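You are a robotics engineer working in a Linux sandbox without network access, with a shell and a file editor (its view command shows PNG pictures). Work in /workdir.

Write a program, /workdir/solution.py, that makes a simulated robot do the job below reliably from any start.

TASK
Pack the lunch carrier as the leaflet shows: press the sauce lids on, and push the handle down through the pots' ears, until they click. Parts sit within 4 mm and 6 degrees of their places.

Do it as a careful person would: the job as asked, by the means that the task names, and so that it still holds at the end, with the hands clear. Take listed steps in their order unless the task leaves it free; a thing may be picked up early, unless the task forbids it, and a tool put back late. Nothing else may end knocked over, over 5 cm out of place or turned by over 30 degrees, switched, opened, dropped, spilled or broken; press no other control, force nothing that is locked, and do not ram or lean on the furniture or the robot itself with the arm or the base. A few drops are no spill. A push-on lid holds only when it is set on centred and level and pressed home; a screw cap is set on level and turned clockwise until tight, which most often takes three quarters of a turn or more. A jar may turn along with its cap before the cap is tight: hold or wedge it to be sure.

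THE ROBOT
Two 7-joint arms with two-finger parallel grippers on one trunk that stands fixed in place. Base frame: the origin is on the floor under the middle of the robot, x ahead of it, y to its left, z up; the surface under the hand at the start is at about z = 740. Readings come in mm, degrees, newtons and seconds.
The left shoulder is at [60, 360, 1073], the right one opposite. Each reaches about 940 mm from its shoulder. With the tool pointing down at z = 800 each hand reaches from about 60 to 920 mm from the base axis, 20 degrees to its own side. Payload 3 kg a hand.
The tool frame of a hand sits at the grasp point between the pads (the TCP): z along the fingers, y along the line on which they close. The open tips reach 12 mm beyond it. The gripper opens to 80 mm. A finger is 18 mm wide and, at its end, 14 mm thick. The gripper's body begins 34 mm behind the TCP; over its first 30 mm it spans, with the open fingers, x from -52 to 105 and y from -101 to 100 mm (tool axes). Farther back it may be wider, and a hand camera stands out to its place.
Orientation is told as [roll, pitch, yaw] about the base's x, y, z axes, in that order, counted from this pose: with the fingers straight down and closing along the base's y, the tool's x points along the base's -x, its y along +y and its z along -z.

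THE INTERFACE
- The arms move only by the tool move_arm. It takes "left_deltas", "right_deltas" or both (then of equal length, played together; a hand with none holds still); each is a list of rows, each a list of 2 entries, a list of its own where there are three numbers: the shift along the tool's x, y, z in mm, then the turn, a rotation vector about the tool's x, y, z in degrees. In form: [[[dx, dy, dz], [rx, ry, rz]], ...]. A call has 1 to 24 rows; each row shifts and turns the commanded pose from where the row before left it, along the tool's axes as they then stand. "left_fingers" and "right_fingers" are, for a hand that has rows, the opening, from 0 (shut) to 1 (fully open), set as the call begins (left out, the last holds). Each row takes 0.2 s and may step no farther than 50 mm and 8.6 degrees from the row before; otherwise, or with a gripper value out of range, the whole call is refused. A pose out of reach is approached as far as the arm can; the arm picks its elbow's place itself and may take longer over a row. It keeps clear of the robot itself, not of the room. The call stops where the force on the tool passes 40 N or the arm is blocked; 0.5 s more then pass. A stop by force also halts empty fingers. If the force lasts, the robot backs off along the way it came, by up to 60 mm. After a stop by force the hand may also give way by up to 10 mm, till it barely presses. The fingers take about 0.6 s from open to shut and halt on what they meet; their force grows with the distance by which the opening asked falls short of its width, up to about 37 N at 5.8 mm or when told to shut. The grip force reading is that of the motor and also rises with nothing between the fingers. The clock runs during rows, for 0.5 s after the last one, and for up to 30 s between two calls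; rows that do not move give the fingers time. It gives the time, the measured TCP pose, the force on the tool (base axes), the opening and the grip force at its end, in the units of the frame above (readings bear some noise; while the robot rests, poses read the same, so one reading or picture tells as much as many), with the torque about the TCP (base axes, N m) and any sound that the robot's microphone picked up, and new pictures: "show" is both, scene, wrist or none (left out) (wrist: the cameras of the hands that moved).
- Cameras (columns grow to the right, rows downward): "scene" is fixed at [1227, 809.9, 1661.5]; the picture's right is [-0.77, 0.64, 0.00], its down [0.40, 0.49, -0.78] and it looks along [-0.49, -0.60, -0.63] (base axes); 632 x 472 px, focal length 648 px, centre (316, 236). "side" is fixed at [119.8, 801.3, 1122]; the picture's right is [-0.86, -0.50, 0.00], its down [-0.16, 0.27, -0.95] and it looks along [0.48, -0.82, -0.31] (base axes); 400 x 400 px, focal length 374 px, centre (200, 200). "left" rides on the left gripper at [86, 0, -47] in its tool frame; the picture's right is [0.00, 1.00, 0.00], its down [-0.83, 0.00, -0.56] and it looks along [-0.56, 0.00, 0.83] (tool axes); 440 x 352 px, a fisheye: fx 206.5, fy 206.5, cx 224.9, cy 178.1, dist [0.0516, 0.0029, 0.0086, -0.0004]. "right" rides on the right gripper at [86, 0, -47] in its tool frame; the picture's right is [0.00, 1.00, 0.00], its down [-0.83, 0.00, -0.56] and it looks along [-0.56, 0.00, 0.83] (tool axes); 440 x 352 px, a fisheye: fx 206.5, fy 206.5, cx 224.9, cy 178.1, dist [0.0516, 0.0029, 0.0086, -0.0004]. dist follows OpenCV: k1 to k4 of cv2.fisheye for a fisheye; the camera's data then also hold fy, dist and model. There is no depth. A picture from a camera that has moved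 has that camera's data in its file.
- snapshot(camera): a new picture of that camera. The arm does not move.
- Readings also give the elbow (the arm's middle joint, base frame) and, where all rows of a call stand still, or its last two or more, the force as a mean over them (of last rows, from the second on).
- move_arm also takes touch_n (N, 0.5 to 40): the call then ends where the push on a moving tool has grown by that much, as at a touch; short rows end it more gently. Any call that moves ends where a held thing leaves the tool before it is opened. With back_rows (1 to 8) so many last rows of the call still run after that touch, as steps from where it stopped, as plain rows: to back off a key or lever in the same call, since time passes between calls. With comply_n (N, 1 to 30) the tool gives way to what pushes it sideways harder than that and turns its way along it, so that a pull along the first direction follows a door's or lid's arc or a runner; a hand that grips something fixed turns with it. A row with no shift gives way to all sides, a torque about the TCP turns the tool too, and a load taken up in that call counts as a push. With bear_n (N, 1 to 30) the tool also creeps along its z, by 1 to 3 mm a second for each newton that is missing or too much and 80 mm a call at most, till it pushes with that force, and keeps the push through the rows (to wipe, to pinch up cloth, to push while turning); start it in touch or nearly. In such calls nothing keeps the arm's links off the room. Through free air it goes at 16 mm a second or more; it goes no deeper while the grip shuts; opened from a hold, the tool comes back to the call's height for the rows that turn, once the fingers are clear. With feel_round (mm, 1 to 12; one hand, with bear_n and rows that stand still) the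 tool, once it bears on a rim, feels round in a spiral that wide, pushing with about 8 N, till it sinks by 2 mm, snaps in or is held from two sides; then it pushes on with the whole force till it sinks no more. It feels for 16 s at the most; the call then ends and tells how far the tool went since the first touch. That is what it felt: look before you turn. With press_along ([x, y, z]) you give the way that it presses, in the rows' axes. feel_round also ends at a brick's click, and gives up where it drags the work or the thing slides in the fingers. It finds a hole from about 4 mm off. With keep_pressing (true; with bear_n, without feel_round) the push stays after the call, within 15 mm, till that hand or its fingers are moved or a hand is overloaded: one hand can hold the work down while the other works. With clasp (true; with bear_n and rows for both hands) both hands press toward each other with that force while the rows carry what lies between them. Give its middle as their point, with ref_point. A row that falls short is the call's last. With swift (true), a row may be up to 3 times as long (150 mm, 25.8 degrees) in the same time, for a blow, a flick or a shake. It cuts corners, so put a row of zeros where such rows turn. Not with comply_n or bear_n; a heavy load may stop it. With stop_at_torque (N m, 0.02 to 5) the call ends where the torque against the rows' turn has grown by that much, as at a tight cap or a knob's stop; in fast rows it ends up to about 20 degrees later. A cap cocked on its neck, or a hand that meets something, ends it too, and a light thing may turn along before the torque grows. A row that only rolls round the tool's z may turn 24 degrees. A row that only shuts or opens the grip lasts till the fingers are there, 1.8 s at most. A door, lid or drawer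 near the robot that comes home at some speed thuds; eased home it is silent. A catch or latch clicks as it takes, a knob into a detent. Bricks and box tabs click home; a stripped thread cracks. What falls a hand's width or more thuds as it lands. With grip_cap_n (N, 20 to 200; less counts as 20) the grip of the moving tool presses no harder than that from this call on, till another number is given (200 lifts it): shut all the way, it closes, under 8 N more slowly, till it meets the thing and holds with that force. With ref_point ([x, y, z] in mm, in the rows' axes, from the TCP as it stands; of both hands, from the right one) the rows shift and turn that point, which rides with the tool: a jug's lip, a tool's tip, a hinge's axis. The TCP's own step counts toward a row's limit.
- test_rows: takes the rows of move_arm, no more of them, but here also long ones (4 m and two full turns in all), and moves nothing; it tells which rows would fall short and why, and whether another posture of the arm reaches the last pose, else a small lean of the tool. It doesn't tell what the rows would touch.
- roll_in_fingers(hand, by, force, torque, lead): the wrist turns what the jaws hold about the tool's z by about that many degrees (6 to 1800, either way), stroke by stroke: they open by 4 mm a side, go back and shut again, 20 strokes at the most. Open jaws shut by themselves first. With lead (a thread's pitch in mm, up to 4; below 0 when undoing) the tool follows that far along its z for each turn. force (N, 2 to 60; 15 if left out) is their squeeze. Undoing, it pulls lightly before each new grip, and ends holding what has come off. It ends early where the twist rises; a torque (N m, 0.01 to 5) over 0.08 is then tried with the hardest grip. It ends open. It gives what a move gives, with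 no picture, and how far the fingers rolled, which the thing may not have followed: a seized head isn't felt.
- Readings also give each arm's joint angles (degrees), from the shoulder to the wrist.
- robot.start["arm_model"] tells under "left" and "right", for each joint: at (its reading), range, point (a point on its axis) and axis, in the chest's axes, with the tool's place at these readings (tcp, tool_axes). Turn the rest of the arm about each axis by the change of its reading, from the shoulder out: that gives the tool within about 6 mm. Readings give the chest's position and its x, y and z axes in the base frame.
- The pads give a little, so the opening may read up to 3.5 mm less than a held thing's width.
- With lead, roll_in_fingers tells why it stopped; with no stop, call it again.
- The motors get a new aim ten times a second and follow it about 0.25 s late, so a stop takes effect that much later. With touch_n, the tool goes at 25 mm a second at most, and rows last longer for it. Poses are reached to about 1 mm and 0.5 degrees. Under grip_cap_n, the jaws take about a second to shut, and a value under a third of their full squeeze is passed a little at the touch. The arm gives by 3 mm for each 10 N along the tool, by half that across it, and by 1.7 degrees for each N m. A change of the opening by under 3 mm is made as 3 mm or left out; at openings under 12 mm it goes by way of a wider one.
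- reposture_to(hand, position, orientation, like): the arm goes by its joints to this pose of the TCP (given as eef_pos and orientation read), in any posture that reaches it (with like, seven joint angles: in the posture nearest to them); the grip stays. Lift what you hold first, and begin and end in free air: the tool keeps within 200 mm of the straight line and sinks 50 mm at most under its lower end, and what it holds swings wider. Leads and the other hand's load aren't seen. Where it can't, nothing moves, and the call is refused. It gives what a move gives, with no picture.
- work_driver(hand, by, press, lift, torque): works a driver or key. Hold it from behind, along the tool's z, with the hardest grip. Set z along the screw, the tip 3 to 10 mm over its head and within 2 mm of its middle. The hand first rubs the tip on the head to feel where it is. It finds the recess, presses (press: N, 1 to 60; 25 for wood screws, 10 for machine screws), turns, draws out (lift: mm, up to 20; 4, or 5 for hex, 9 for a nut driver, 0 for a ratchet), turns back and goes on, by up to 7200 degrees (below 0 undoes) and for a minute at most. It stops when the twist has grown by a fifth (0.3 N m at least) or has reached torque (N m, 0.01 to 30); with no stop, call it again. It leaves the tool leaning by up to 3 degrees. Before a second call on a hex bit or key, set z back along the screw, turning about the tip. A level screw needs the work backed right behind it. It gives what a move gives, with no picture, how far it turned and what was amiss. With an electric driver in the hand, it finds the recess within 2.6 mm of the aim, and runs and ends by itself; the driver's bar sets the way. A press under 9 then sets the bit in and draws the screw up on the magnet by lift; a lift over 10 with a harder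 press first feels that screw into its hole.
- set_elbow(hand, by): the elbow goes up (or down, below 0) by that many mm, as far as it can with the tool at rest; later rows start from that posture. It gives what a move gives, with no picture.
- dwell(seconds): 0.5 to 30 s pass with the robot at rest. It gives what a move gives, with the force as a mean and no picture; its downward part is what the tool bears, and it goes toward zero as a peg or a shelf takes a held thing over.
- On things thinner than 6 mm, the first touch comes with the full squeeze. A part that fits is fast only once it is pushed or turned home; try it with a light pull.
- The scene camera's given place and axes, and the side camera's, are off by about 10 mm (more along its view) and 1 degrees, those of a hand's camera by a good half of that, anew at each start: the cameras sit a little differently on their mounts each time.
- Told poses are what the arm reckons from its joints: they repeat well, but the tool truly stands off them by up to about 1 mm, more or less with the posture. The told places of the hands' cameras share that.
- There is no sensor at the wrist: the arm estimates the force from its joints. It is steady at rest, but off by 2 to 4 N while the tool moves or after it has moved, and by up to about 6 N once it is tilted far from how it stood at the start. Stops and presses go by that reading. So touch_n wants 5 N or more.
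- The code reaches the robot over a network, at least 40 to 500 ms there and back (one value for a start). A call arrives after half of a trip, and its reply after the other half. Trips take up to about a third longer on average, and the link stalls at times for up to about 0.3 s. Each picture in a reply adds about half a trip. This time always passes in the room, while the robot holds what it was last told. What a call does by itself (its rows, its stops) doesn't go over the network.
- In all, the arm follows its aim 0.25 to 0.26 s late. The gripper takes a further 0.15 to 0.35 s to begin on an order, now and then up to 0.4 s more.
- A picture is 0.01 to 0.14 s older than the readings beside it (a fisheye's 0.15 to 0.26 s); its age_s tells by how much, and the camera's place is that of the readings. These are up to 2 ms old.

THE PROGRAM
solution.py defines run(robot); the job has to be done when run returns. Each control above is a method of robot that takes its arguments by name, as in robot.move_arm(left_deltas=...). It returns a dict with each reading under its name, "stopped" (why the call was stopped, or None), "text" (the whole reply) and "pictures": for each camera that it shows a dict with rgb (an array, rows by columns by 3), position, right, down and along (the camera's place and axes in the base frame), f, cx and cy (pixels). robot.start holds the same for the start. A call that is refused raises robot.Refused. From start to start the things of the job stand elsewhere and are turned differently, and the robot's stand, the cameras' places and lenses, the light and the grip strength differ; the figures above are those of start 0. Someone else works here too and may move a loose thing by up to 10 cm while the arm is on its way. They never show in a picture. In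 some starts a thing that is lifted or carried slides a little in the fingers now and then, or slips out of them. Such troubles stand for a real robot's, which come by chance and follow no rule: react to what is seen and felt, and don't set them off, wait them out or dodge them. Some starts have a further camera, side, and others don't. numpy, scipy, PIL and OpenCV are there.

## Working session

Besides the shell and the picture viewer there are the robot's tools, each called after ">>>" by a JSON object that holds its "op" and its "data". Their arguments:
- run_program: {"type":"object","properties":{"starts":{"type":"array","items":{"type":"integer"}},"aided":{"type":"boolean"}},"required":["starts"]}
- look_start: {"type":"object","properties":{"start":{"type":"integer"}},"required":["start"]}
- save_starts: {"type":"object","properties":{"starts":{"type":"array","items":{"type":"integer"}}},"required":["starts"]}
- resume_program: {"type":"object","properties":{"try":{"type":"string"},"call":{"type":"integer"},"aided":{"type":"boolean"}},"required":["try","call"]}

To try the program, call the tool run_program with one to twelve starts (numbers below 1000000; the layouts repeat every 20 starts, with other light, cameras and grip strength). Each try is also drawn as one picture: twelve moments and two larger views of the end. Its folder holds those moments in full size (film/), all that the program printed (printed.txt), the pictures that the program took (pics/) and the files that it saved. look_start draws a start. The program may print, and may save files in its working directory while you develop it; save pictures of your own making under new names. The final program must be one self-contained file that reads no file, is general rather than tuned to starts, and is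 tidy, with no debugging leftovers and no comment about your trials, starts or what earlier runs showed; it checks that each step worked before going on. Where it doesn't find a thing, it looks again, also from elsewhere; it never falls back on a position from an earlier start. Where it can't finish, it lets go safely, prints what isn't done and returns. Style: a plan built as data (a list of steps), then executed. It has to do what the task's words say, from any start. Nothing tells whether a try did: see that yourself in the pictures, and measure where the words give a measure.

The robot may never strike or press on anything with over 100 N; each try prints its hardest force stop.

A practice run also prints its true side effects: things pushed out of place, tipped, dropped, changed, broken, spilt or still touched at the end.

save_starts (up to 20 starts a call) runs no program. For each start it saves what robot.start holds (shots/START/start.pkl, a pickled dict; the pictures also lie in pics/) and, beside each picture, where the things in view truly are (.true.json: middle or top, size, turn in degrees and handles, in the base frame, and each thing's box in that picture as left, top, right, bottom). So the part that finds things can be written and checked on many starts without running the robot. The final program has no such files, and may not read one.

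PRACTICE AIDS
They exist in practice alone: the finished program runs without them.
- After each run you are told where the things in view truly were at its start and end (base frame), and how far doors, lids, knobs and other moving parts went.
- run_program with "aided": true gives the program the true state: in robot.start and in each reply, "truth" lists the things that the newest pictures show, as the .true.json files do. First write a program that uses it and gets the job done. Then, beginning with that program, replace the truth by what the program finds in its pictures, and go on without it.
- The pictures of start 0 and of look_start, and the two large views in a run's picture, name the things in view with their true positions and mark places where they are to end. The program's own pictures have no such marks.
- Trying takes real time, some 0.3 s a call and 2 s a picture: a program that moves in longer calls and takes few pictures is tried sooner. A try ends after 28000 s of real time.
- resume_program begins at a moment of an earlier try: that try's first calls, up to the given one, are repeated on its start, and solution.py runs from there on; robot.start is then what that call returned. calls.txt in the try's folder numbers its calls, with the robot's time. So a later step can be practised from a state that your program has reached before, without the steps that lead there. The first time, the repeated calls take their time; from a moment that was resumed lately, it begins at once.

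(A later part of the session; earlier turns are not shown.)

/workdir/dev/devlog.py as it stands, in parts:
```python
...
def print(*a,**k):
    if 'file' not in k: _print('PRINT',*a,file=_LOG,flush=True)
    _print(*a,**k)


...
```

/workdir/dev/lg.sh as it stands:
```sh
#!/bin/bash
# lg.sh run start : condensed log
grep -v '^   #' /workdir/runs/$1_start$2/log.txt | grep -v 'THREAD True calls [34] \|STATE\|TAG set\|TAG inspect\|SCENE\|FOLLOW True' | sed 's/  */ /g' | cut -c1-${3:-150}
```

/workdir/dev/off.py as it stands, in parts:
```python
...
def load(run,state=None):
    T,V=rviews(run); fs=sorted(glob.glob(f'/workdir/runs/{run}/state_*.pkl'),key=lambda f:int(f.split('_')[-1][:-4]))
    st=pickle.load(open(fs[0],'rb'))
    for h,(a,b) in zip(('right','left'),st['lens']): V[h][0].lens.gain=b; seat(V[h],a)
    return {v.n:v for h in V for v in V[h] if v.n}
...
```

```bash
cd /workdir/dev; ./lg.sh 026 619 170 | sed -n 1,200p | grep -n -i 'cup\|green\|handle\|PRINT\|LANDED\|DROPPED\|PRESS' | head -80; ls /workdir/runs/026_start619 /workdir/runs/026_start619/film
```

```text
5:DROPPED potato [ 667.1 -276.5 783. ]y135.2t0.3
6:LANDED [('boiled potato', [666.0, -277.0, 769.0], 0), ('boiled potato', [851.0, -534.0, 756.0], 0), ('boiled potato', [647.0, -375.0, 764.0], 0), ('boiled potato', [715.0
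7:PRINT a potato into each quarter of the blue pot: the right hand did not arrive: the held thing left the tool (staged)
42:DROPPED corn slice [ 648.4 -241.1 897.7]y45.4t0.1
43:LANDED [('corn cob slice', [613.0, -224.0, 811.0], 0), ('corn cob slice', [640.0, -257.0, 828.0], 0), ('corn cob slice', [668.0, -222.0, 811.0], 0), ('corn cob slice', [6
44:PRINT a corn slice into each quarter of the yellow pot: the right hand did not arrive: the held thing left the tool (staged)
56:TAG take right cost 2 green pot[523. -74.6 748.2]y-90.0t0.0 pick [460.3 -62.1 790.2]rpy[ 0. -0. 79.] put [ 577.9 -237.6 880.3]rpy[ 0. 0. 79.]
57:TOOK True green pot[522.3 -74.5 747.7]y88.8t0.2 | true-est [-0.4 -1.6 24.3] tilt 1 yaw 0.2
58:HOLD green pot slide 0.0 agree 0.41 used False | true-est [-0.6 -2.1 0.3] tilt 0 yaw 0.4
60:CHECK green pot err [ 1.5 -1.5 -0. ]y0.5t0.0 agree 0.86 shift [-0. -0.2] | true-est [-0.6 -0.6 -0.1] tilt 0 yaw -0.5
61:TAG nudge right cost 1 green pot[ 639.5 -251.4 838.1]y90.5t0.2 pick [ 576.8 -239.4 880.3]rpy[ 0. 0. 79.] put [ 578.4 -237.4 880.3]rpy[ 0. 0. 79.]
63:CHECK green pot err [-0.7 0.4 0. ]y0.3t0.0 agree 0.91 shift [ 0. -0.3] | true-est [-0.5 -0.7 -0.1] tilt 0 yaw -0.2
64:TAG take right cost 17 sauce cup[682.6 44.9 747.9]y-0.0t0.1 pick [679.5 41.8 777.9]rpy[ 0. -5. 45.] put [ 641.4 -223.8 872.6]rpy[ 0. -5. 90.]
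65:TOOK True sauce cup[682.4 44.6 747.5]y45.0t0.0 | true-est [-0.4 -0.6 25.5] tilt 0
66:HOLD sauce cup slide 0.0 agree 0.63 used False | true-est [-1. -1.1 0.4] tilt 0
68:CHECK sauce cup err [-0.7 0.7 -0. ]y0.0t0.0 agree 0.85 shift [ 0.1 -0.2] | true-est [-0.7 -0.4 0.4] tilt 0
69:TAG take right cost 17 sauce cup[557.8 162.6 748. ]y0.0t0.0 pick [553.5 163.8 778. ]rpy[ -0. 10. 165.] put [ 641.9 -274.4 872.6]rpy[ 0. 10. 91.]
70:TOOK True sauce cup[557.6 162.2 747.7]y165.0t0.0 | true-est [-0.6 -0.2 25.3] tilt 0
71:HOLD sauce cup slide 0.0 agree 0.91 used False | true-est [ 0.1 -0.8 0.2] tilt 0
73:CHECK sauce cup err [-0.2 0.4 -0. ]y0.0t0.0 agree 0.85 shift [-0. -0.2] | true-est [ 0.2 -1.4 0.4] tilt 0
79:TAG press
80:PRESS False z 891.6
81:TAG press
82:PRESS True z 887.2
92:TAG press
93:PRESS True z 887.3
99:PRINT the red lid onto the green pot: the fingers missed the red lid
104:DROPPED red lid [ 639.3 -250. 903.7]y59.0t0.2
105:LANDED [('red carrier lid', [640.0, -249.0, 898.0], 0)]
106:PRINT the red lid onto the green pot: the right hand did not arrive: the held thing left the tool (staged)
112:TAG take right cost 28 handle[ 679.6 -584.7 756. ]y90.2t90.0 pick [ 657.4 -512.3 764.5]rpy[-0. 35. 0.] put [ 631.8 -177.4 922.5]rpy[ 0. -55. 0.]
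113:TOOK True handle[ 680.3 -584.7 756. ]y89.9t90.0
114:HOLD handle slide 0.0 agree 0.80 used False
115:DROPPED handle [ 638.8 -250.1 1074.7]y90.2t0.2
116:LANDED []
117:PRINT the handle pushed through the ears: the right hand did not arrive: the held thing left the tool (staged)
118:TAG survey handle
119:PRINT Not done: the handle pushed through the ears. Reason: a handle is missing.
/workdir/runs/026_start619:
calls.txt
film
film.png
log.txt
pics
printed.txt
replies.pkl
solution.py
state_110.pkl
state_127.pkl
state_144.pkl
state_161.pkl
state_178.pkl
state_210.pkl
state_224.pkl
state_241.pkl
state_268.pkl
state_285.pkl
state_302.pkl
state_329.pkl
state_342.pkl
state_365.pkl
state_379.pkl
state_38.pkl
state_402.pkl
state_457.pkl
state_469.pkl
state_73.pkl
state_75.pkl
state_93.pkl

/workdir/runs/026_start619/film:
00_0s.png
01_42s.png
02_94s.png
03_116s.png
04_173s.png
05_243s.png
06_337s.png
07_474s.png
08_653s.png
09_763s.png
10_881s.png
11_990s.png
```

```bash
cd /workdir/dev; ./lg.sh 026 619 200 | sed -n 72,112p; python3 - <<'E'
import pickle
f=open('/workdir/runs/026_start619/replies.pkl','rb')
while True:
    try: n,name,kw,r=pickle.load(f)
    except EOFError: break
    T=r.get('truth')
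    if T and n>300:
        print(n,[(t['name'][:8],t['centre'],t['tilt']) for t in T if ('chilli' in t['name'] or 'cup lid' in t['name'] or 'green' in t['name'] or 'andle' in t['name']) and t['centre'][2]>800])
E
```

```text
LOWER short 0.7 end [ 641.8 -279.1 842.6]y90.5t0.2 is [ 641.1 -279.3 843.3]y90.6t0.2
CHECK sauce cup err [-0.2 0.4 -0. ]y0.0t0.0 agree 0.85 shift [-0. -0.2] | true-est [ 0.2 -1.4 0.4] tilt 0
TAG take right cost 29 sauce lid[478.2 147.7 748. ]y-0.0t0.0 pick [478.2 147.7 760.8]rpy[ 0. 0. 90.] put [ 640.6 -219. 880.4]rpy[ 0. -0. 90.]
TOOK True sauce lid[477.3 147.1 747.6]y90.0t0.0 | true-est [-0.3 -1.1 24.9] tilt 0
HOLD sauce lid slide 0.0 agree 0.52 used False | true-est [-0. -0.3 0.1] tilt 0
LOWER short 0.3 end [ 640.7 -219.9 867.6]y90.0t0.2 is [ 641.3 -219.2 870.3]y90.2t0.1
CHECK sauce lid err [ 1.4 -1.3 0. ]y0.0t0.0 agree 0.90 shift [-0.2 -0.5] | true-est [-0.1 -0.3 1.9] tilt 6
TAG press
PRESS False z 891.6
TAG press
PRESS True z 887.2
TAG take right cost 39 sauce lid[431.8 50.7 744.6]y0.0t14.2 pick [428.6 50.6 757. ]rpy[ -1. 14. -180.] put [ 641.5 -279.2 880.4]rpy[ 0. -0. 91.]
TOOK True sauce lid[431.6 49.9 744.4]y-180.0t13.0 | true-est [-0.6 -0.9 27.2] tilt 13
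TAG aside [480. 61. 748.]y105.0t0.0
LOWER short -1.2 end [480. 61. 748.]y105.0t0.0 is [479.6 60.3 746.8]y105.2t0.1
TAG take right cost 24 sauce lid[479.6 60.3 748. ]y105.0t0.0 pick [479.6 60.3 760.8]rpy[ 0. 0. 90.] put [ 641.5 -279.2 880.4]rpy[ 0. -0. 91.]
TOOK True sauce lid[479.7 60.5 747.6]y90.0t0.1 | true-est [-0.7 -0.5 24.9] tilt 0
HOLD sauce lid slide 0.0 agree 0.38 used False | true-est [-0.2 -0.3 0.3] tilt 0
LOWER short 0.6 end [ 640.8 -279.2 867.6]y91.2t0.2 is [ 640.8 -279.1 870.7]y91.4t0.2
CHECK sauce lid err [-0.5 -0.5 0. ]y0.0t0.0 agree 0.77 shift [-0.4 -0.3] | true-est [ 0.4 -0.3 -0.1] tilt 0
TAG press
PRESS True z 887.3
TAG take left cost 7 red lid[696.1 195. 745. ]y-0.0t6.2 pick [696.2 197.8 770.9]rpy[ -6. -3. -30.] put [517. -2. 774.]rpy[ 0. 0. -90.]
TOOK True red lid[697.3 195.4 744. ]y-29.9t6.0 | true-est [-1.3 -0. 26.6] tilt 6
TAG aside [517. -2. 748.]y-90.0t0.0
LOWER short -1.3 end [517. -2. 748.]y-90.0t0.0 is [517.1 -1.9 746.7]y-89.7t0.1
TAG take right cost 7 red lid[517.1 -1.9 748. ]y-90.0t0.0 pick [517.1 -1.9 774. ]rpy[ 0. 0. 90.] put [ 640.6 -249.6 909.1]rpy[ 0. 0. 60.]
PRINT the red lid onto the green pot: the fingers missed the red lid
TAG survey red lid
TAG take right cost 8 red lid[522.3 72.4 747.1]y0.0t0.1 pick [522.3 72.4 773.1]rpy[-0. 0. 90.] put [ 641.4 -249.6 909.1]rpy[ 0. 0. 59.]
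TOOK True red lid[521.9 72.7 746.9]y90.0t0.2 | true-est [-0.9 -0.8 26.6] tilt 0
HOLD red lid slide 0.0 agree 0.62 used False | true-est [-0.2 0. 1.1] tilt 0
DROPPED red lid [ 639.3 -250. 903.7]y59.0t0.2
LANDED [('red carrier lid', [640.0, -249.0, 898.0], 0)]
PRINT the red lid onto the green pot: the right hand did not arrive: the held thing left the tool (staged)
TAG survey red lid
CHECK red lid err [-0.9 0.4 -1.9]y-0.0t0.1 agree 0.94 shift [-0.3 -0.3] | true-est [-0.7 -0.2 1.3] tilt 0
TAG nudge right cost 2 red lid[ 640.7 -248.8 881.2]y90.0t0.1 pick [ 640.7 -248.8 907.2]rpy[ 0. 0. 60.] put [ 640.3 -249.7 909.1]rpy[ 0. 0. 60.]
NUDGED
CHECK red lid err [-0.5 -0.9 -0. ]y0.0t0.0 agree 0.87 shift [-0.1 -0.4] | true-est [ 0.4 -0.7 -0.6] tilt 0
TAG take right cost 28 handle[ 679.6 -584.7 756. ]y90.2t90.0 pick [ 657.4 -512.3 764.5]rpy[-0. 35. 0.] put [ 631.8 -177.4 922.5]rpy[ 0. -55. 0.]
301 [('green ca', [641.0, -250.0, 863.0], 0), ('chilli s', [641.0, -280.0, 857.0], 0), ('chilli s', [640.0, -220.0, 857.0], 0)]
302 [('green ca', [641.0, -250.0, 863.0], 0), ('chilli s', [641.0, -280.0, 857.0], 0), ('chilli s', [640.0, -220.0, 857.0], 0)]
303 [('green ca', [641.0, -250.0, 863.0], 0), ('chilli s', [641.0, -280.0, 857.0], 0), ('chilli s', [640.0, -220.0, 857.0], 0)]
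304 [('green ca', [641.0, -250.0, 863.0], 0), ('chilli s', [641.0, -280.0, 857.0], 0), ('chilli s', [640.0, -220.0, 857.0], 0)]
305 [('green ca', [641.0, -250.0, 863.0], 0), ('chilli s', [641.0, -280.0, 857.0], 0), ('chilli s', [640.0, -220.0, 857.0], 0)]
306 [('green ca', [641.0, -250.0, 863.0], 0), ('chilli s', [641.0, -280.0, 857.0], 0), ('chilli s', [640.0, -220.0, 857.0], 0)]
307 [('green ca', [641.0, -250.0, 863.0], 0), ('chilli s', [641.0, -280.0, 857.0], 0), ('chilli s', [640.0, -220.0, 857.0], 0)]
308 [('green ca', [641.0, -250.0, 863.0], 0), ('chilli s', [641.0, -280.0, 857.0], 0), ('chilli s', [640.0, -220.0, 857.0], 0)]
309 [('green ca', [641.0, -250.0, 863.0], 0), ('chilli s', [641.0, -280.0, 857.0], 0), ('chilli s', [640.0, -220.0, 857.0], 0)]
310 [('green ca', [641.0, -250.0, 863.0], 0), ('chilli s', [641.0, -280.0, 857.0], 0), ('chilli s', [640.0, -220.0, 857.0], 0)]
311 [('green ca', [641.0, -250.0, 863.0], 0), ('chilli s', [641.0, -280.0, 857.0], 0), ('chilli s', [640.0, -220.0, 857.0], 0), ('sauce cu', [641.0, -218.0, 932.0], 0)]
312 [('green ca', [641.0, -250.0, 863.0], 0), ('chilli s', [641.0, -280.0, 857.0], 0), ('chilli s', [640.0, -220.0, 857.0], 0), ('sauce cu', [641.0, -219.0, 931.0], 0)]
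313 [('green ca', [641.0, -250.0, 863.0], 0), ('chilli s', [641.0, -280.0, 857.0], 0), ('chilli s', [640.0, -220.0, 857.0], 0), ('sauce cu', [641.0, -220.0, 920.0], 0)]
314 [('green ca', [641.0, -250.0, 863.0], 0), ('chilli s', [641.0, -280.0, 857.0], 0), ('chilli s', [640.0, -220.0, 857.0], 0), ('sauce cu', [641.0, -219.0, 895.0], 0)]
315 [('green ca', [641.0, -250.0, 863.0], 0), ('chilli s', [641.0, -280.0, 857.0], 0), ('chilli s', [640.0, -220.0, 857.0], 0), ('sauce cu', [641.0, -219.0, 875.0], 0)]
316 [('green ca', [641.0, -250.0, 863.0], 0), ('chilli s', [641.0, -280.0, 857.0], 0), ('chilli s', [641.0, -220.0, 857.0], 0), ('sauce cu', [641.0, -219.0, 874.0], 6)]
317 [('green ca', [641.0, -250.0, 863.0], 0), ('chilli s', [641.0, -280.0, 857.0], 0), ('chilli s', [641.0, -220.0, 857.0], 0), ('sauce cu', [641.0, -219.0, 874.0], 6)]
318 [('green ca', [641.0, -250.0, 863.0], 0), ('chilli s', [641.0, -280.0, 857.0], 0), ('chilli s', [641.0, -220.0, 857.0], 0), ('sauce cu', [641.0, -219.0, 874.0], 6)]
319 [('green ca', [641.0, -250.0, 863.0], 0), ('chilli s', [641.0, -280.0, 857.0], 0), ('chilli s', [641.0, -220.0, 857.0], 0), ('sauce cu', [641.0, -219.0, 874.0], 6)]
320 [('green ca', [641.0, -250.0, 863.0], 0), ('chilli s', [641.0, -280.0, 857.0], 0), ('chilli s', [641.0, -220.0, 857.0], 0), ('sauce cu', [641.0, -219.0, 874.0], 6)]
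321 [('green ca', [641.0, -250.0, 863.0], 0), ('chilli s', [641.0, -280.0, 857.0], 0), ('chilli s', [641.0, -220.0, 857.0], 0), ('sauce cu', [641.0, -219.0, 874.0], 6)]
322 [('green ca', [641.0, -250.0, 863.0], 0), ('chilli s', [641.0, -280.0, 857.0], 0), ('chilli s', [641.0, -220.0, 857.0], 0), ('sauce cu', [641.0, -219.0, 874.0], 6)]
323 [('green ca', [641.0, -250.0, 863.0], 0), ('chilli s', [641.0, -280.0, 857.0], 0), ('chilli s', [641.0, -220.0, 857.0], 0), ('sauce cu', [642.0, -219.0, 873.0], 6)]
324 [('green ca', [641.0, -250.0, 863.0], 0), ('chilli s', [641.0, -280.0, 857.0], 0), ('chilli s', [641.0, -220.0, 857.0], 0), ('sauce cu', [642.0, -219.0, 874.0], 6)]
325 [('green ca', [641.0, -250.0, 863.0], 0), ('chilli s', [641.0, -280.0, 857.0], 0), ('chilli s', [639.0, -220.0, 857.0], 0), ('sauce cu', [639.0, -219.0, 872.0], 0)]
326 [('green ca', [641.0, -250.0, 863.0], 0), ('chilli s', [641.0, -280.0, 857.0], 0), ('chilli s', [639.0, -220.0, 857.0], 0), ('sauce cu', [639.0, -220.0, 872.0], 0)]
327 [('green ca', [641.0, -250.0, 863.0], 0), ('chilli s', [641.0, -280.0, 857.0], 0), ('chilli s', [639.0, -219.0, 857.0], 0), ('sauce cu', [639.0, -219.0, 870.0], 0)]
328 [('green ca', [641.0, -250.0, 863.0], 0), ('chilli s', [641.0, -280.0, 857.0], 0), ('chilli s', [638.0, -219.0, 857.0], 0), ('sauce cu', [638.0, -219.0, 870.0], 0)]
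329 [('green ca', [641.0, -250.0, 863.0], 0), ('chilli s', [641.0, -280.0, 857.0], 0), ('chilli s', [638.0, -219.0, 857.0], 0), ('sauce cu', [638.0, -219.0, 870.0], 0)]
330 [('green ca', [641.0, -250.0, 863.0], 0), ('chilli s', [641.0, -280.0, 857.0], 0), ('chilli s', [638.0, -219.0, 857.0], 0), ('sauce cu', [638.0, -219.0, 870.0], 0)]
331 [('green ca', [641.0, -250.0, 863.0], 0), ('chilli s', [641.0, -280.0, 857.0], 0), ('chilli s', [638.0, -219.0, 857.0], 0), ('sauce cu', [638.0, -219.0, 870.0], 0)]
332 [('green ca', [641.0, -250.0, 863.0], 0), ('chilli s', [641.0, -280.0, 857.0], 0), ('chilli s', [638.0, -219.0, 857.0], 0), ('sauce cu', [638.0, -219.0, 870.0], 0)]
333 [('green ca', [641.0, -250.0, 863.0], 0), ('chilli s', [641.0, -280.0, 857.0], 0), ('chilli s', [638.0, -219.0, 857.0], 0), ('sauce cu', [638.0, -219.0, 870.0], 0)]
334 [('green ca', [641.0, -250.0, 863.0], 0), ('chilli s', [641.0, -280.0, 857.0], 0), ('chilli s', [638.0, -219.0, 857.0], 0), ('sauce cu', [638.0, -219.0, 870.0], 0)]
335 [('green ca', [641.0, -250.0, 863.0], 0), ('chilli s', [641.0, -280.0, 857.0], 0), ('chilli s', [638.0, -219.0, 857.0], 0), ('sauce cu', [638.0, -219.0, 870.0], 0)]
336 [('green ca', [641.0, -250.0, 863.0], 0), ('chilli s', [641.0, -280.0, 857.0], 0), ('chilli s', [638.0, -219.0, 857.0], 0), ('sauce cu', [638.0, -219.0, 870.0], 0)]
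337 [('green ca', [641.0, -250.0, 863.0], 0), ('chilli s', [641.0, -280.0, 857.0], 0), ('chilli s', [638.0, -219.0, 857.0], 0), ('sauce cu', [638.0, -219.0, 870.0], 0)]
338 [('green ca', [641.0, -250.0, 863.0], 0), ('chilli s', [641.0, -280.0, 857.0], 0), ('chilli s', [638.0, -219.0, 857.0], 0), ('sauce cu', [638.0, -219.0, 870.0], 0)]
339 [('green ca', [641.0, -250.0, 863.0], 0), ('chilli s', [641.0, -280.0, 857.0], 0), ('chilli s', [638.0, -219.0, 857.0], 0), ('sauce cu', [638.0, -219.0, 870.0], 0)]
340 [('green ca', [641.0, -250.0, 863.0], 0), ('chilli s', [641.0, -280.0, 857.0], 0), ('chilli s', [638.0, -219.0, 857.0], 0), ('sauce cu', [638.0, -219.0, 870.0], 0)]
341 [('green ca', [641.0, -250.0, 863.0], 0), ('chilli s', [641.0, -280.0, 857.0], 0), ('chilli s', [638.0, -219.0, 857.0], 0), ('sauce cu', [638.0, -219.0, 870.0], 0)]
342 [('green ca', [641.0, -250.0, 863.0], 0), ('chilli s', [641.0, -280.0, 857.0], 0), ('chilli s', [638.0, -219.0, 857.0], 0), ('sauce cu', [638.0, -219.0, 870.0], 0)]
343 [('green ca', [641.0, -250.0, 863.0], 0), ('chilli s', [641.0, -280.0, 857.0], 0), ('chilli s', [638.0, -219.0, 857.0], 0), ('sauce cu', [638.0, -219.0, 870.0], 0)]
344 [('green ca', [641.0, -250.0, 863.0], 0), ('chilli s', [641.0, -280.0, 857.0], 0), ('chilli s', [638.0, -219.0, 857.0], 0), ('sauce cu', [638.0, -219.0, 870.0], 0)]
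345 [('green ca', [641.0, -250.0, 863.0], 0), ('chilli s', [641.0, -280.0, 857.0], 0), ('chilli s', [638.0, -219.0, 857.0], 0), ('sauce cu', [638.0, -219.0, 870.0], 0)]
346 [('green ca', [641.0, -250.0, 863.0], 0), ('chilli s', [641.0, -280.0, 857.0], 0), ('chilli s', [638.0, -219.0, 857.0], 0), ('sauce cu', [638.0, -219.0, 870.0], 0)]
347 [('green ca', [641.0, -250.0, 863.0], 0), ('chilli s', [641.0, -280.0, 857.0], 0), ('chilli s', [638.0, -219.0, 857.0], 0), ('sauce cu', [638.0, -219.0, 870.0], 0)]
348 [('green ca', [641.0, -250.0, 863.0], 0), ('chilli s', [641.0, -280.0, 857.0], 0), ('chilli s', [638.0, -219.0, 857.0], 0), ('sauce cu', [638.0, -219.0, 870.0], 0)]
349 [('green ca', [641.0, -250.0, 863.0], 0), ('chilli s', [641.0, -280.0, 857.0], 0), ('chilli s', [638.0, -219.0, 857.0], 0), ('sauce cu', [638.0, -219.0, 870.0], 0)]
350 [('green ca', [641.0, -250.0, 863.0], 0), ('chilli s', [641.0, -280.0, 857.0], 0), ('chilli s', [638.0, -219.0, 857.0], 0), ('sauce cu', [638.0, -219.0, 870.0], 0)]
351 [('green ca', [641.0, -250.0, 863.0], 0), ('chilli s', [641.0, -280.0, 857.0], 0), ('chilli s', [638.0, -219.0, 857.0], 0), ('sauce cu', [638.0, -219.0, 870.0], 0), ('sauce cu', [641.0, -230.0, 933.0], 0)]
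352 [('green ca', [641.0, -250.0, 863.0], 0), ('chilli s', [641.0, -280.0, 857.0], 0), ('chilli s', [638.0, -219.0, 857.0], 0), ('sauce cu', [638.0, -219.0, 870.0], 0), ('sauce cu', [641.0, -230.0, 933.0], 0)]
353 [('green ca', [641.0, -250.0, 863.0], 0), ('chilli s', [641.0, -280.0, 857.0], 0), ('chilli s', [638.0, -219.0, 857.0], 0), ('sauce cu', [638.0, -219.0, 870.0], 0), ('sauce cu', [640.0, -278.0, 920.0], 0)]
354 [('green ca', [641.0, -250.0, 863.0], 0), ('chilli s', [641.0, -280.0, 857.0], 0), ('chilli s', [638.0, -219.0, 857.0], 0), ('sauce cu', [638.0, -219.0, 870.0], 0), ('sauce cu', [640.0, -279.0, 895.0], 0)]
355 [('green ca', [641.0, -250.0, 863.0], 0), ('chilli s', [641.0, -280.0, 857.0], 0), ('chilli s', [638.0, -219.0, 857.0], 0), ('sauce cu', [638.0, -219.0, 870.0], 0), ('sauce cu', [641.0, -279.0, 876.0], 0)]
356 [('green ca', [641.0, -250.0, 863.0], 0), ('chilli s', [641.0, -280.0, 857.0], 0), ('chilli s', [638.0, -219.0, 857.0], 0), ('sauce cu', [638.0, -219.0, 870.0], 0), ('sauce cu', [641.0, -280.0, 872.0], 0)]
357 [('green ca', [641.0, -250.0, 863.0], 0), ('chilli s', [641.0, -280.0, 857.0], 0), ('chilli s', [638.0, -219.0, 857.0], 0), ('sauce cu', [638.0, -219.0, 870.0], 0), ('sauce cu', [641.0, -280.0, 872.0], 0)]
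358 [('green ca', [641.0, -250.0, 863.0], 0), ('chilli s', [641.0, -280.0, 857.0], 0), ('chilli s', [638.0, -219.0, 857.0], 0), ('sauce cu', [638.0, -219.0, 870.0], 0), ('sauce cu', [641.0, -280.0, 872.0], 0)]
359 [('green ca', [641.0, -250.0, 863.0], 0), ('chilli s', [641.0, -280.0, 857.0], 0), ('chilli s', [638.0, -219.0, 857.0], 0), ('sauce cu', [638.0, -219.0, 870.0], 0), ('sauce cu', [641.0, -280.0, 872.0], 0)]
360 [('green ca', [641.0, -250.0, 863.0], 0), ('chilli s', [641.0, -280.0, 857.0], 0), ('chilli s', [638.0, -219.0, 857.0], 0), ('sauce cu', [638.0, -219.0, 870.0], 0), ('sauce cu', [641.0, -280.0, 872.0], 0)]
361 [('green ca', [641.0, -250.0, 863.0], 0), ('chilli s', [641.0, -280.0, 857.0], 0), ('chilli s', [638.0, -219.0, 857.0], 0), ('sauce cu', [638.0, -219.0, 870.0], 0), ('sauce cu', [641.0, -280.0, 872.0], 0)]
362 [('green ca', [641.0, -250.0, 863.0], 0), ('chilli s', [641.0, -280.0, 857.0], 0), ('chilli s', [638.0, -219.0, 857.0], 0), ('sauce cu', [638.0, -219.0, 870.0], 0), ('sauce cu', [641.0, -280.0, 872.0], 0)]
363 [('green ca', [641.0, -250.0, 863.0], 0), ('chilli s', [641.0, -279.0, 857.0], 0), ('chilli s', [638.0, -219.0, 857.0], 0), ('sauce cu', [638.0, -219.0, 870.0], 0), ('sauce cu', [641.0, -279.0, 870.0], 0)]
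364 [('green ca', [641.0, -250.0, 863.0], 0), ('chilli s', [641.0, -279.0, 857.0], 0), ('chilli s', [638.0, -219.0, 857.0], 0), ('sauce cu', [638.0, -219.0, 870.0], 0), ('sauce cu', [641.0, -279.0, 870.0], 0)]
365 [('green ca', [641.0, -250.0, 863.0], 0), ('chilli s', [641.0, -279.0, 857.0], 0), ('chilli s', [638.0, -219.0, 857.0], 0), ('sauce cu', [638.0, -219.0, 870.0], 0), ('sauce cu', [641.0, -279.0, 870.0], 0)]
366 [('green ca', [641.0, -250.0, 863.0], 0), ('chilli s', [641.0, -279.0, 857.0], 0), ('chilli s', [638.0, -219.0, 857.0], 0), ('sauce cu', [638.0, -219.0, 870.0], 0), ('sauce cu', [641.0, -279.0, 870.0], 0)]
367 [('green ca', [641.0, -250.0, 863.0], 0), ('chilli s', [641.0, -279.0, 857.0], 0), ('chilli s', [638.0, -219.0, 857.0], 0), ('sauce cu', [638.0, -219.0, 870.0], 0), ('sauce cu', [641.0, -279.0, 870.0], 0)]
368 [('green ca', [641.0, -250.0, 863.0], 0), ('chilli s', [641.0, -279.0, 857.0], 0), ('chilli s', [638.0, -219.0, 857.0], 0), ('sauce cu', [638.0, -219.0, 870.0], 0), ('sauce cu', [641.0, -279.0, 870.0], 0)]
< truncated lines 110-213 >
..., -219.0, 870.0], 0), ('sauce cu', [641.0, -279.0, 870.0], 0)]
473 [('green ca', [641.0, -250.0, 863.0], 0), ('chilli s', [641.0, -279.0, 857.0], 0), ('chilli s', [638.0, -219.0, 857.0], 0), ('sauce cu', [638.0, -219.0, 870.0], 0), ('sauce cu', [641.0, -279.0, 870.0], 0)]
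474 [('green ca', [641.0, -250.0, 863.0], 0), ('chilli s', [641.0, -279.0, 857.0], 0), ('chilli s', [638.0, -219.0, 857.0], 0), ('sauce cu', [638.0, -219.0, 870.0], 0), ('sauce cu', [641.0, -279.0, 870.0], 0)]
475 [('green ca', [641.0, -250.0, 863.0], 0), ('chilli s', [641.0, -279.0, 857.0], 0), ('chilli s', [638.0, -219.0, 857.0], 0), ('sauce cu', [638.0, -219.0, 870.0], 0), ('sauce cu', [641.0, -279.0, 870.0], 0)]
476 [('green ca', [641.0, -250.0, 863.0], 0), ('chilli s', [641.0, -279.0, 857.0], 0), ('chilli s', [638.0, -219.0, 857.0], 0), ('sauce cu', [638.0, -219.0, 870.0], 0), ('sauce cu', [641.0, -279.0, 870.0], 0)]
477 [('green ca', [641.0, -250.0, 863.0], 0), ('chilli s', [641.0, -279.0, 857.0], 0), ('chilli s', [638.0, -219.0, 857.0], 0), ('sauce cu', [638.0, -219.0, 870.0], 0), ('sauce cu', [641.0, -279.0, 870.0], 0)]
478 [('green ca', [641.0, -250.0, 863.0], 0), ('chilli s', [641.0, -279.0, 857.0], 0), ('chilli s', [638.0, -219.0, 857.0], 0), ('sauce cu', [638.0, -219.0, 870.0], 0), ('sauce cu', [641.0, -279.0, 870.0], 0)]
479 [('green ca', [641.0, -250.0, 863.0], 0), ('chilli s', [641.0, -279.0, 857.0], 0), ('chilli s', [638.0, -219.0, 857.0], 0), ('sauce cu', [638.0, -219.0, 870.0], 0), ('sauce cu', [641.0, -279.0, 870.0], 0)]
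480 [('green ca', [641.0, -250.0, 863.0], 0), ('chilli s', [641.0, -279.0, 857.0], 0), ('chilli s', [638.0, -219.0, 857.0], 0), ('sauce cu', [638.0, -219.0, 870.0], 0), ('sauce cu', [641.0, -279.0, 870.0], 0)]
481 [('green ca', [642.0, -250.0, 863.0], 0), ('chilli s', [642.0, -280.0, 857.0], 0), ('chilli s', [645.0, -217.0, 857.0], 0), ('sauce cu', [645.0, -217.0, 870.0], 0), ('sauce cu', [642.0, -280.0, 870.0], 0)]
482 [('green ca', [642.0, -250.0, 863.0], 0), ('chilli s', [642.0, -280.0, 857.0], 0), ('chilli s', [645.0, -217.0, 857.0], 0), ('sauce cu', [645.0, -217.0, 870.0], 0), ('sauce cu', [642.0, -280.0, 870.0], 0)]
483 [('green ca', [642.0, -250.0, 863.0], 0), ('chilli s', [642.0, -280.0, 857.0], 0), ('chilli s', [645.0, -217.0, 857.0], 0), ('sauce cu', [645.0, -217.0, 870.0], 0), ('sauce cu', [642.0, -280.0, 870.0], 0)]
484 [('green ca', [642.0, -250.0, 863.0], 0), ('chilli s', [642.0, -280.0, 857.0], 0), ('chilli s', [645.0, -217.0, 857.0], 0), ('sauce cu', [645.0, -217.0, 870.0], 0), ('sauce cu', [642.0, -280.0, 870.0], 0)]
485 [('green ca', [642.0, -250.0, 863.0], 0), ('chilli s', [642.0, -280.0, 857.0], 0), ('chilli s', [645.0, -217.0, 857.0], 0), ('sauce cu', [645.0, -217.0, 870.0], 0), ('sauce cu', [642.0, -280.0, 870.0], 0)]
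486 [('green ca', [642.0, -250.0, 863.0], 0), ('chilli s', [642.0, -280.0, 857.0], 0), ('chilli s', [645.0, -217.0, 857.0], 0), ('sauce cu', [645.0, -217.0, 870.0], 0), ('sauce cu', [642.0, -280.0, 870.0], 0)]
487 [('green ca', [642.0, -250.0, 863.0], 0), ('chilli s', [642.0, -280.0, 857.0], 0), ('chilli s', [645.0, -217.0, 857.0], 0), ('sauce cu', [645.0, -217.0, 870.0], 0), ('sauce cu', [642.0, -280.0, 870.0], 0)]
488 [('green ca', [642.0, -250.0, 863.0], 0), ('chilli s', [642.0, -280.0, 857.0], 0), ('chilli s', [645.0, -217.0, 857.0], 0), ('sauce cu', [645.0, -217.0, 870.0], 0), ('sauce cu', [642.0, -280.0, 870.0], 0)]
489 [('green ca', [642.0, -250.0, 863.0], 0), ('chilli s', [642.0, -280.0, 857.0], 0), ('chilli s', [645.0, -217.0, 857.0], 0), ('sauce cu', [645.0, -217.0, 870.0], 0), ('sauce cu', [642.0, -280.0, 870.0], 0)]
490 [('green ca', [642.0, -250.0, 863.0], 0), ('chilli s', [642.0, -280.0, 857.0], 0), ('chilli s', [645.0, -217.0, 857.0], 0), ('sauce cu', [645.0, -217.0, 870.0], 0), ('sauce cu', [642.0, -280.0, 870.0], 0)]
491 [('green ca', [642.0, -250.0, 863.0], 0), ('chilli s', [642.0, -280.0, 857.0], 0), ('chilli s', [645.0, -217.0, 857.0], 0), ('sauce cu', [645.0, -217.0, 870.0], 0), ('sauce cu', [642.0, -280.0, 870.0], 0)]
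492 [('green ca', [642.0, -250.0, 863.0], 0), ('chilli s', [642.0, -280.0, 857.0], 0), ('chilli s', [645.0, -217.0, 857.0], 0), ('sauce cu', [645.0, -217.0, 870.0], 0), ('sauce cu', [642.0, -280.0, 870.0], 0)]
493 [('green ca', [642.0, -250.0, 863.0], 0), ('chilli s', [642.0, -280.0, 857.0], 0), ('chilli s', [645.0, -217.0, 857.0], 0), ('sauce cu', [645.0, -217.0, 870.0], 0), ('sauce cu', [642.0, -280.0, 870.0], 0)]
494 [('green ca', [642.0, -250.0, 863.0], 0), ('chilli s', [642.0, -280.0, 857.0], 0), ('chilli s', [645.0, -217.0, 857.0], 0), ('sauce cu', [645.0, -217.0, 870.0], 0), ('sauce cu', [642.0, -280.0, 870.0], 0)]
495 [('green ca', [642.0, -250.0, 863.0], 0), ('chilli s', [642.0, -280.0, 857.0], 0), ('chilli s', [645.0, -217.0, 857.0], 0), ('sauce cu', [645.0, -217.0, 870.0], 0), ('sauce cu', [642.0, -280.0, 870.0], 0)]
496 [('green ca', [642.0, -250.0, 863.0], 0), ('chilli s', [642.0, -280.0, 857.0], 0), ('chilli s', [645.0, -217.0, 857.0], 0), ('sauce cu', [645.0, -217.0, 870.0], 0), ('sauce cu', [642.0, -280.0, 870.0], 0)]
497 [('green ca', [642.0, -250.0, 863.0], 0), ('chilli s', [642.0, -280.0, 857.0], 0), ('chilli s', [645.0, -217.0, 857.0], 0), ('sauce cu', [645.0, -217.0, 870.0], 0), ('sauce cu', [642.0, -280.0, 870.0], 0)]
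498 [('green ca', [642.0, -250.0, 863.0], 0), ('chilli s', [642.0, -280.0, 857.0], 0), ('chilli s', [645.0, -217.0, 857.0], 0), ('sauce cu', [645.0, -217.0, 870.0], 0), ('sauce cu', [642.0, -280.0, 870.0], 0)]
499 [('green ca', [642.0, -250.0, 863.0], 0), ('chilli s', [642.0, -280.0, 857.0], 0), ('chilli s', [645.0, -217.0, 857.0], 0), ('sauce cu', [645.0, -217.0, 870.0], 0), ('sauce cu', [642.0, -280.0, 870.0], 0)]
500 [('green ca', [642.0, -250.0, 863.0], 0), ('chilli s', [642.0, -280.0, 857.0], 0), ('chilli s', [645.0, -217.0, 857.0], 0), ('sauce cu', [645.0, -217.0, 870.0], 0), ('sauce cu', [642.0, -280.0, 870.0], 0)]
501 [('green ca', [642.0, -250.0, 863.0], 0), ('chilli s', [642.0, -280.0, 857.0], 0), ('chilli s', [645.0, -217.0, 857.0], 0), ('sauce cu', [645.0, -217.0, 870.0], 0), ('sauce cu', [642.0, -280.0, 870.0], 0)]
502 [('green ca', [642.0, -250.0, 863.0], 0), ('chilli s', [642.0, -280.0, 857.0], 0), ('chilli s', [645.0, -217.0, 857.0], 0), ('sauce cu', [645.0, -217.0, 870.0], 0), ('sauce cu', [642.0, -280.0, 870.0], 0)]
503 [('green ca', [642.0, -250.0, 863.0], 0), ('chilli s', [642.0, -280.0, 857.0], 0), ('chilli s', [645.0, -217.0, 857.0], 0), ('sauce cu', [645.0, -217.0, 870.0], 0), ('sauce cu', [642.0, -280.0, 870.0], 0)]
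504 [('green ca', [642.0, -250.0, 863.0], 0), ('chilli s', [642.0, -280.0, 857.0], 0), ('chilli s', [645.0, -217.0, 857.0], 0), ('sauce cu', [645.0, -217.0, 870.0], 0), ('sauce cu', [642.0, -280.0, 870.0], 0)]
505 [('green ca', [642.0, -250.0, 863.0], 0), ('chilli s', [642.0, -280.0, 857.0], 0), ('chilli s', [645.0, -217.0, 857.0], 0), ('sauce cu', [645.0, -217.0, 870.0], 0), ('sauce cu', [642.0, -280.0, 870.0], 0)]
506 [('green ca', [642.0, -250.0, 863.0], 0), ('chilli s', [642.0, -280.0, 857.0], 0), ('chilli s', [645.0, -217.0, 857.0], 0), ('sauce cu', [645.0, -217.0, 870.0], 0), ('sauce cu', [642.0, -280.0, 870.0], 0)]
507 [('green ca', [642.0, -250.0, 863.0], 0), ('chilli s', [642.0, -280.0, 857.0], 0), ('chilli s', [645.0, -217.0, 857.0], 0), ('sauce cu', [645.0, -217.0, 870.0], 0), ('sauce cu', [642.0, -280.0, 870.0], 0)]
508 [('green ca', [642.0, -250.0, 863.0], 0), ('chilli s', [642.0, -280.0, 857.0], 0), ('chilli s', [645.0, -217.0, 857.0], 0), ('sauce cu', [645.0, -217.0, 870.0], 0), ('sauce cu', [642.0, -280.0, 870.0], 0)]
509 [('green ca', [642.0, -250.0, 863.0], 0), ('chilli s', [642.0, -280.0, 857.0], 0), ('chilli s', [645.0, -217.0, 857.0], 0), ('sauce cu', [645.0, -217.0, 870.0], 0), ('sauce cu', [642.0, -280.0, 870.0], 0)]
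510 [('green ca', [642.0, -250.0, 863.0], 0), ('chilli s', [642.0, -280.0, 857.0], 0), ('chilli s', [645.0, -217.0, 857.0], 0), ('sauce cu', [645.0, -217.0, 870.0], 0), ('sauce cu', [642.0, -280.0, 870.0], 0)]
511 [('green ca', [642.0, -250.0, 863.0], 0), ('chilli s', [642.0, -280.0, 857.0], 0), ('chilli s', [645.0, -217.0, 857.0], 0), ('sauce cu', [645.0, -217.0, 870.0], 0), ('sauce cu', [642.0, -280.0, 870.0], 0)]
512 [('green ca', [642.0, -250.0, 863.0], 0), ('chilli s', [642.0, -280.0, 857.0], 0), ('chilli s', [645.0, -217.0, 857.0], 0), ('sauce cu', [645.0, -217.0, 870.0], 0), ('sauce cu', [642.0, -280.0, 870.0], 0)]
513 [('green ca', [642.0, -250.0, 863.0], 0), ('chilli s', [642.0, -280.0, 857.0], 0), ('chilli s', [645.0, -217.0, 857.0], 0), ('sauce cu', [645.0, -217.0, 870.0], 0), ('sauce cu', [642.0, -280.0, 870.0], 0)]
514 [('green ca', [642.0, -250.0, 863.0], 0), ('chilli s', [642.0, -280.0, 857.0], 0), ('chilli s', [645.0, -217.0, 857.0], 0), ('sauce cu', [645.0, -217.0, 870.0], 0), ('sauce cu', [642.0, -280.0, 870.0], 0)]
515 [('green ca', [642.0, -250.0, 863.0], 0), ('chilli s', [642.0, -280.0, 857.0], 0), ('chilli s', [645.0, -217.0, 857.0], 0), ('sauce cu', [645.0, -217.0, 870.0], 0), ('sauce cu', [642.0, -280.0, 870.0], 0)]
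516 [('green ca', [642.0, -250.0, 863.0], 0), ('chilli s', [642.0, -280.0, 857.0], 0), ('chilli s', [645.0, -217.0, 857.0], 0), ('sauce cu', [645.0, -217.0, 870.0], 0), ('sauce cu', [642.0, -280.0, 870.0], 0)]
517 [('green ca', [642.0, -250.0, 863.0], 0), ('chilli s', [642.0, -280.0, 857.0], 0), ('chilli s', [645.0, -217.0, 857.0], 0), ('sauce cu', [645.0, -217.0, 870.0], 0), ('sauce cu', [642.0, -280.0, 870.0], 0)]
518 [('green ca', [642.0, -250.0, 863.0], 0), ('chilli s', [642.0, -280.0, 857.0], 0), ('chilli s', [645.0, -217.0, 857.0], 0), ('sauce cu', [645.0, -217.0, 870.0], 0), ('sauce cu', [642.0, -280.0, 870.0], 0)]
519 [('green ca', [642.0, -250.0, 863.0], 0), ('chilli s', [642.0, -280.0, 857.0], 0), ('chilli s', [645.0, -217.0, 857.0], 0), ('sauce cu', [645.0, -217.0, 870.0], 0), ('sauce cu', [642.0, -280.0, 870.0], 0)]
520 [('green ca', [642.0, -250.0, 863.0], 0), ('chilli s', [642.0, -280.0, 857.0], 0), ('chilli s', [645.0, -217.0, 857.0], 0), ('sauce cu', [645.0, -217.0, 870.0], 0), ('sauce cu', [642.0, -280.0, 870.0], 0)]
521 [('green ca', [642.0, -250.0, 863.0], 0), ('chilli s', [642.0, -280.0, 857.0], 0), ('chilli s', [645.0, -217.0, 857.0], 0), ('sauce cu', [645.0, -217.0, 870.0], 0), ('sauce cu', [642.0, -280.0, 870.0], 0)]
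522 [('green ca', [642.0, -250.0, 863.0], 0), ('chilli s', [642.0, -280.0, 857.0], 0), ('chilli s', [645.0, -217.0, 857.0], 0), ('sauce cu', [645.0, -217.0, 870.0], 0), ('sauce cu', [642.0, -280.0, 870.0], 0)]
523 [('green ca', [642.0, -250.0, 863.0], 0), ('chilli s', [642.0, -280.0, 857.0], 0), ('chilli s', [645.0, -217.0, 857.0], 0), ('sauce cu', [645.0, -217.0, 870.0], 0), ('sauce cu', [642.0, -280.0, 870.0], 0)]
524 [('green ca', [642.0, -250.0, 863.0], 0), ('chilli s', [642.0, -280.0, 857.0], 0), ('chilli s', [645.0, -217.0, 857.0], 0), ('sauce cu', [645.0, -217.0, 870.0], 0), ('sauce cu', [642.0, -280.0, 870.0], 0)]
525 [('green ca', [642.0, -250.0, 863.0], 0), ('chilli s', [642.0, -280.0, 857.0], 0), ('chilli s', [645.0, -217.0, 857.0], 0), ('sauce cu', [645.0, -217.0, 870.0], 0), ('sauce cu', [642.0, -280.0, 870.0], 0)]
526 [('green ca', [642.0, -250.0, 863.0], 0), ('chilli s', [642.0, -280.0, 857.0], 0), ('chilli s', [645.0, -217.0, 857.0], 0), ('sauce cu', [645.0, -217.0, 870.0], 0), ('sauce cu', [642.0, -280.0, 870.0], 0)]
527 [('green ca', [642.0, -250.0, 863.0], 0), ('chilli s', [642.0, -280.0, 857.0], 0), ('chilli s', [645.0, -217.0, 857.0], 0), ('sauce cu', [645.0, -217.0, 870.0], 0), ('sauce cu', [642.0, -280.0, 870.0], 0)]
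528 [('green ca', [642.0, -250.0, 863.0], 0), ('chilli s', [642.0, -280.0, 857.0], 0), ('chilli s', [645.0, -217.0, 857.0], 0), ('sauce cu', [645.0, -217.0, 870.0], 0), ('sauce cu', [642.0, -280.0, 870.0], 0)]
529 [('green ca', [642.0, -250.0, 863.0], 0), ('chilli s', [642.0, -280.0, 857.0], 0), ('chilli s', [645.0, -217.0, 857.0], 0), ('sauce cu', [645.0, -217.0, 870.0], 0), ('sauce cu', [642.0, -280.0, 870.0], 0)]
530 [('green ca', [642.0, -250.0, 863.0], 0), ('chilli s', [642.0, -280.0, 857.0], 0), ('chilli s', [645.0, -217.0, 857.0], 0), ('sauce cu', [645.0, -217.0, 870.0], 0), ('sauce cu', [642.0, -280.0, 870.0], 0)]
531 [('green ca', [642.0, -250.0, 863.0], 0), ('chilli s', [642.0, -280.0, 857.0], 0), ('chilli s', [645.0, -217.0, 857.0], 0), ('sauce cu', [645.0, -217.0, 870.0], 0), ('sauce cu', [642.0, -280.0, 870.0], 0)]
532 [('green ca', [642.0, -250.0, 863.0], 0), ('chilli s', [642.0, -280.0, 857.0], 0), ('chilli s', [645.0, -217.0, 857.0], 0), ('sauce cu', [645.0, -217.0, 870.0], 0), ('sauce cu', [642.0, -280.0, 870.0], 0)]
533 [('green ca', [642.0, -250.0, 863.0], 0), ('chilli s', [642.0, -280.0, 857.0], 0), ('chilli s', [645.0, -217.0, 857.0], 0), ('sauce cu', [645.0, -217.0, 870.0], 0), ('sauce cu', [642.0, -280.0, 870.0], 0)]
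534 [('green ca', [642.0, -250.0, 863.0], 0), ('chilli s', [642.0, -280.0, 857.0], 0), ('chilli s', [645.0, -217.0, 857.0], 0), ('sauce cu', [645.0, -217.0, 870.0], 0), ('sauce cu', [642.0, -280.0, 870.0], 0)]
535 [('green ca', [642.0, -250.0, 863.0], 0), ('chilli s', [642.0, -280.0, 857.0], 0), ('chilli s', [645.0, -217.0, 857.0], 0), ('sauce cu', [645.0, -217.0, 870.0], 0), ('sauce cu', [642.0, -280.0, 870.0], 0)]
536 [('green ca', [642.0, -250.0, 863.0], 0), ('chilli s', [642.0, -280.0, 857.0], 0), ('chilli s', [645.0, -217.0, 857.0], 0), ('sauce cu', [645.0, -217.0, 870.0], 0), ('sauce cu', [642.0, -280.0, 870.0], 0)]
537 [('green ca', [642.0, -250.0, 863.0], 0), ('chilli s', [642.0, -280.0, 857.0], 0), ('chilli s', [645.0, -217.0, 857.0], 0), ('sauce cu', [645.0, -217.0, 870.0], 0), ('sauce cu', [642.0, -280.0, 870.0], 0)]
538 [('green ca', [642.0, -250.0, 863.0], 0), ('chilli s', [642.0, -280.0, 857.0], 0), ('chilli s', [645.0, -217.0, 857.0], 0), ('sauce cu', [645.0, -217.0, 870.0], 0), ('sauce cu', [642.0, -280.0, 870.0], 0)]
539 [('green ca', [642.0, -250.0, 863.0], 0), ('chilli s', [642.0, -280.0, 857.0], 0), ('chilli s', [645.0, -217.0, 857.0], 0), ('sauce cu', [645.0, -217.0, 870.0], 0), ('sauce cu', [642.0, -280.0, 870.0], 0)]
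540 [('green ca', [642.0, -250.0, 863.0], 0), ('chilli s', [642.0, -280.0, 857.0], 0), ('chilli s', [645.0, -217.0, 857.0], 0), ('sauce cu', [645.0, -217.0, 870.0], 0), ('sauce cu', [642.0, -280.0, 870.0], 0)]
541 [('green ca', [642.0, -250.0, 863.0], 0), ('chilli s', [642.0, -280.0, 857.0], 0), ('chilli s', [645.0, -217.0, 857.0], 0), ('sauce cu', [645.0, -217.0, 870.0], 0), ('sauce cu', [642.0, -280.0, 870.0], 0)]
542 [('green ca', [642.0, -250.0, 863.0], 0), ('chilli s', [642.0, -280.0, 857.0], 0), ('chilli s', [645.0, -217.0, 857.0], 0), ('sauce cu', [645.0, -217.0, 870.0], 0), ('sauce cu', [642.0, -280.0, 870.0], 0)]
543 [('green ca', [642.0, -250.0, 863.0], 0), ('chilli s', [642.0, -280.0, 857.0], 0), ('chilli s', [645.0, -217.0, 857.0], 0), ('sauce cu', [645.0, -217.0, 870.0], 0), ('sauce cu', [642.0, -280.0, 870.0], 0)]
```

View /workdir/runs/026_start619/film.png

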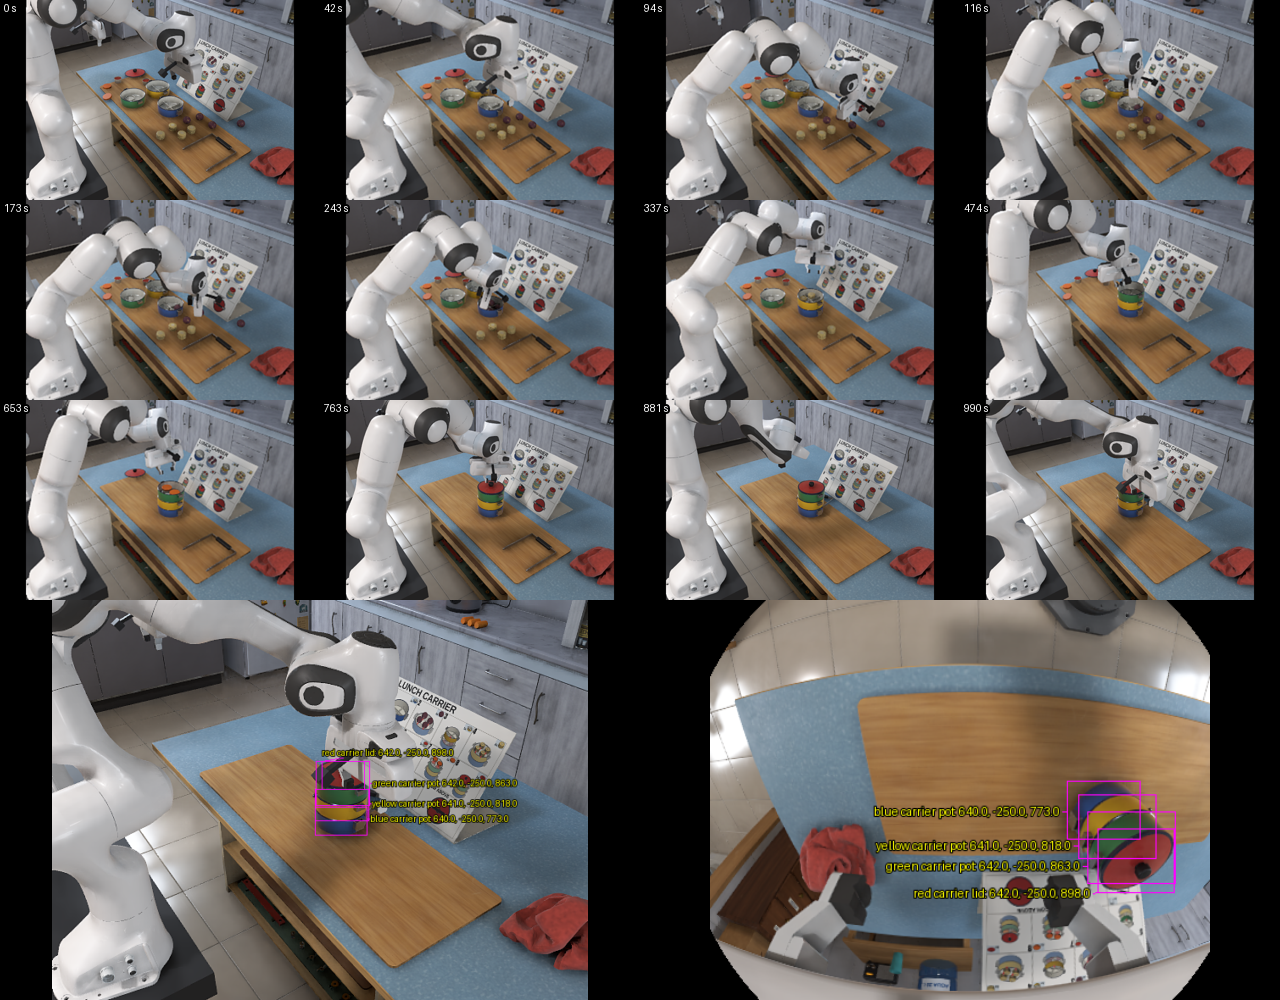

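```bash
cd /workdir/runs; cat 02[2345]_start*/printed.txt | grep -v '^The lunch' | sed 's/^[^:]*: //' | sed 's/[0-9.]\+/N/g' | sort | uniq -c | sort -rn | cut -c1-220 | head -30; cat /workdir/dev/x_sl.py | head -30
```

```text
     12 the right hand did not arrive: stopped in row N (right hand): the held thing left the tool; the commanded pose is now the measured one
     10 the left hand did not arrive: stopped in row N (left hand): the held thing left the tool; the commanded pose is now the measured one
      3 the fingers missed the potato
      2 the sauce cup can't be made out from near
      2 the corn slice does not go down to its place
      1 the yellow pot is not where it was seen
      1 the sauce lid sits N mm and N degrees off its place
      1 the fingers met something on their way to the potato
      1 the corn slice can't be made out from near
      1 no hand can get at a sauce cup
      1 no hand can get at a corn slice
      1 a lid pressed onto each sauce cup; the red lid onto the green pot; the handle pushed down through the earsN Reason: a sauce lid is missingN
import glob,re
for run in sorted(glob.glob('/workdir/runs/0*')):
    try: L=open(run+'/log.txt').read().split('\n')
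    except: continue
    take=tag=''
    for i,l in enumerate(L):
        if l.startswith('TAG'):
            tag=l[4:12]
            if 'take' in l: take=re.search(r'cost \d+ ([a-z ]+)',l); take=take.group(1) if take else ''
        if l.startswith('   #') and 'held thing left' in l:
            p=re.search(r'\[([-\d., ]+)\]',l).group(1); thud=any('thud' in x for x in L[i:i+4])
            print(run[-12:],take,'|',tag,'|',l.split()[3],p,'THUD' if thud else '',re.search(r'row \d+',l).group(0))
```

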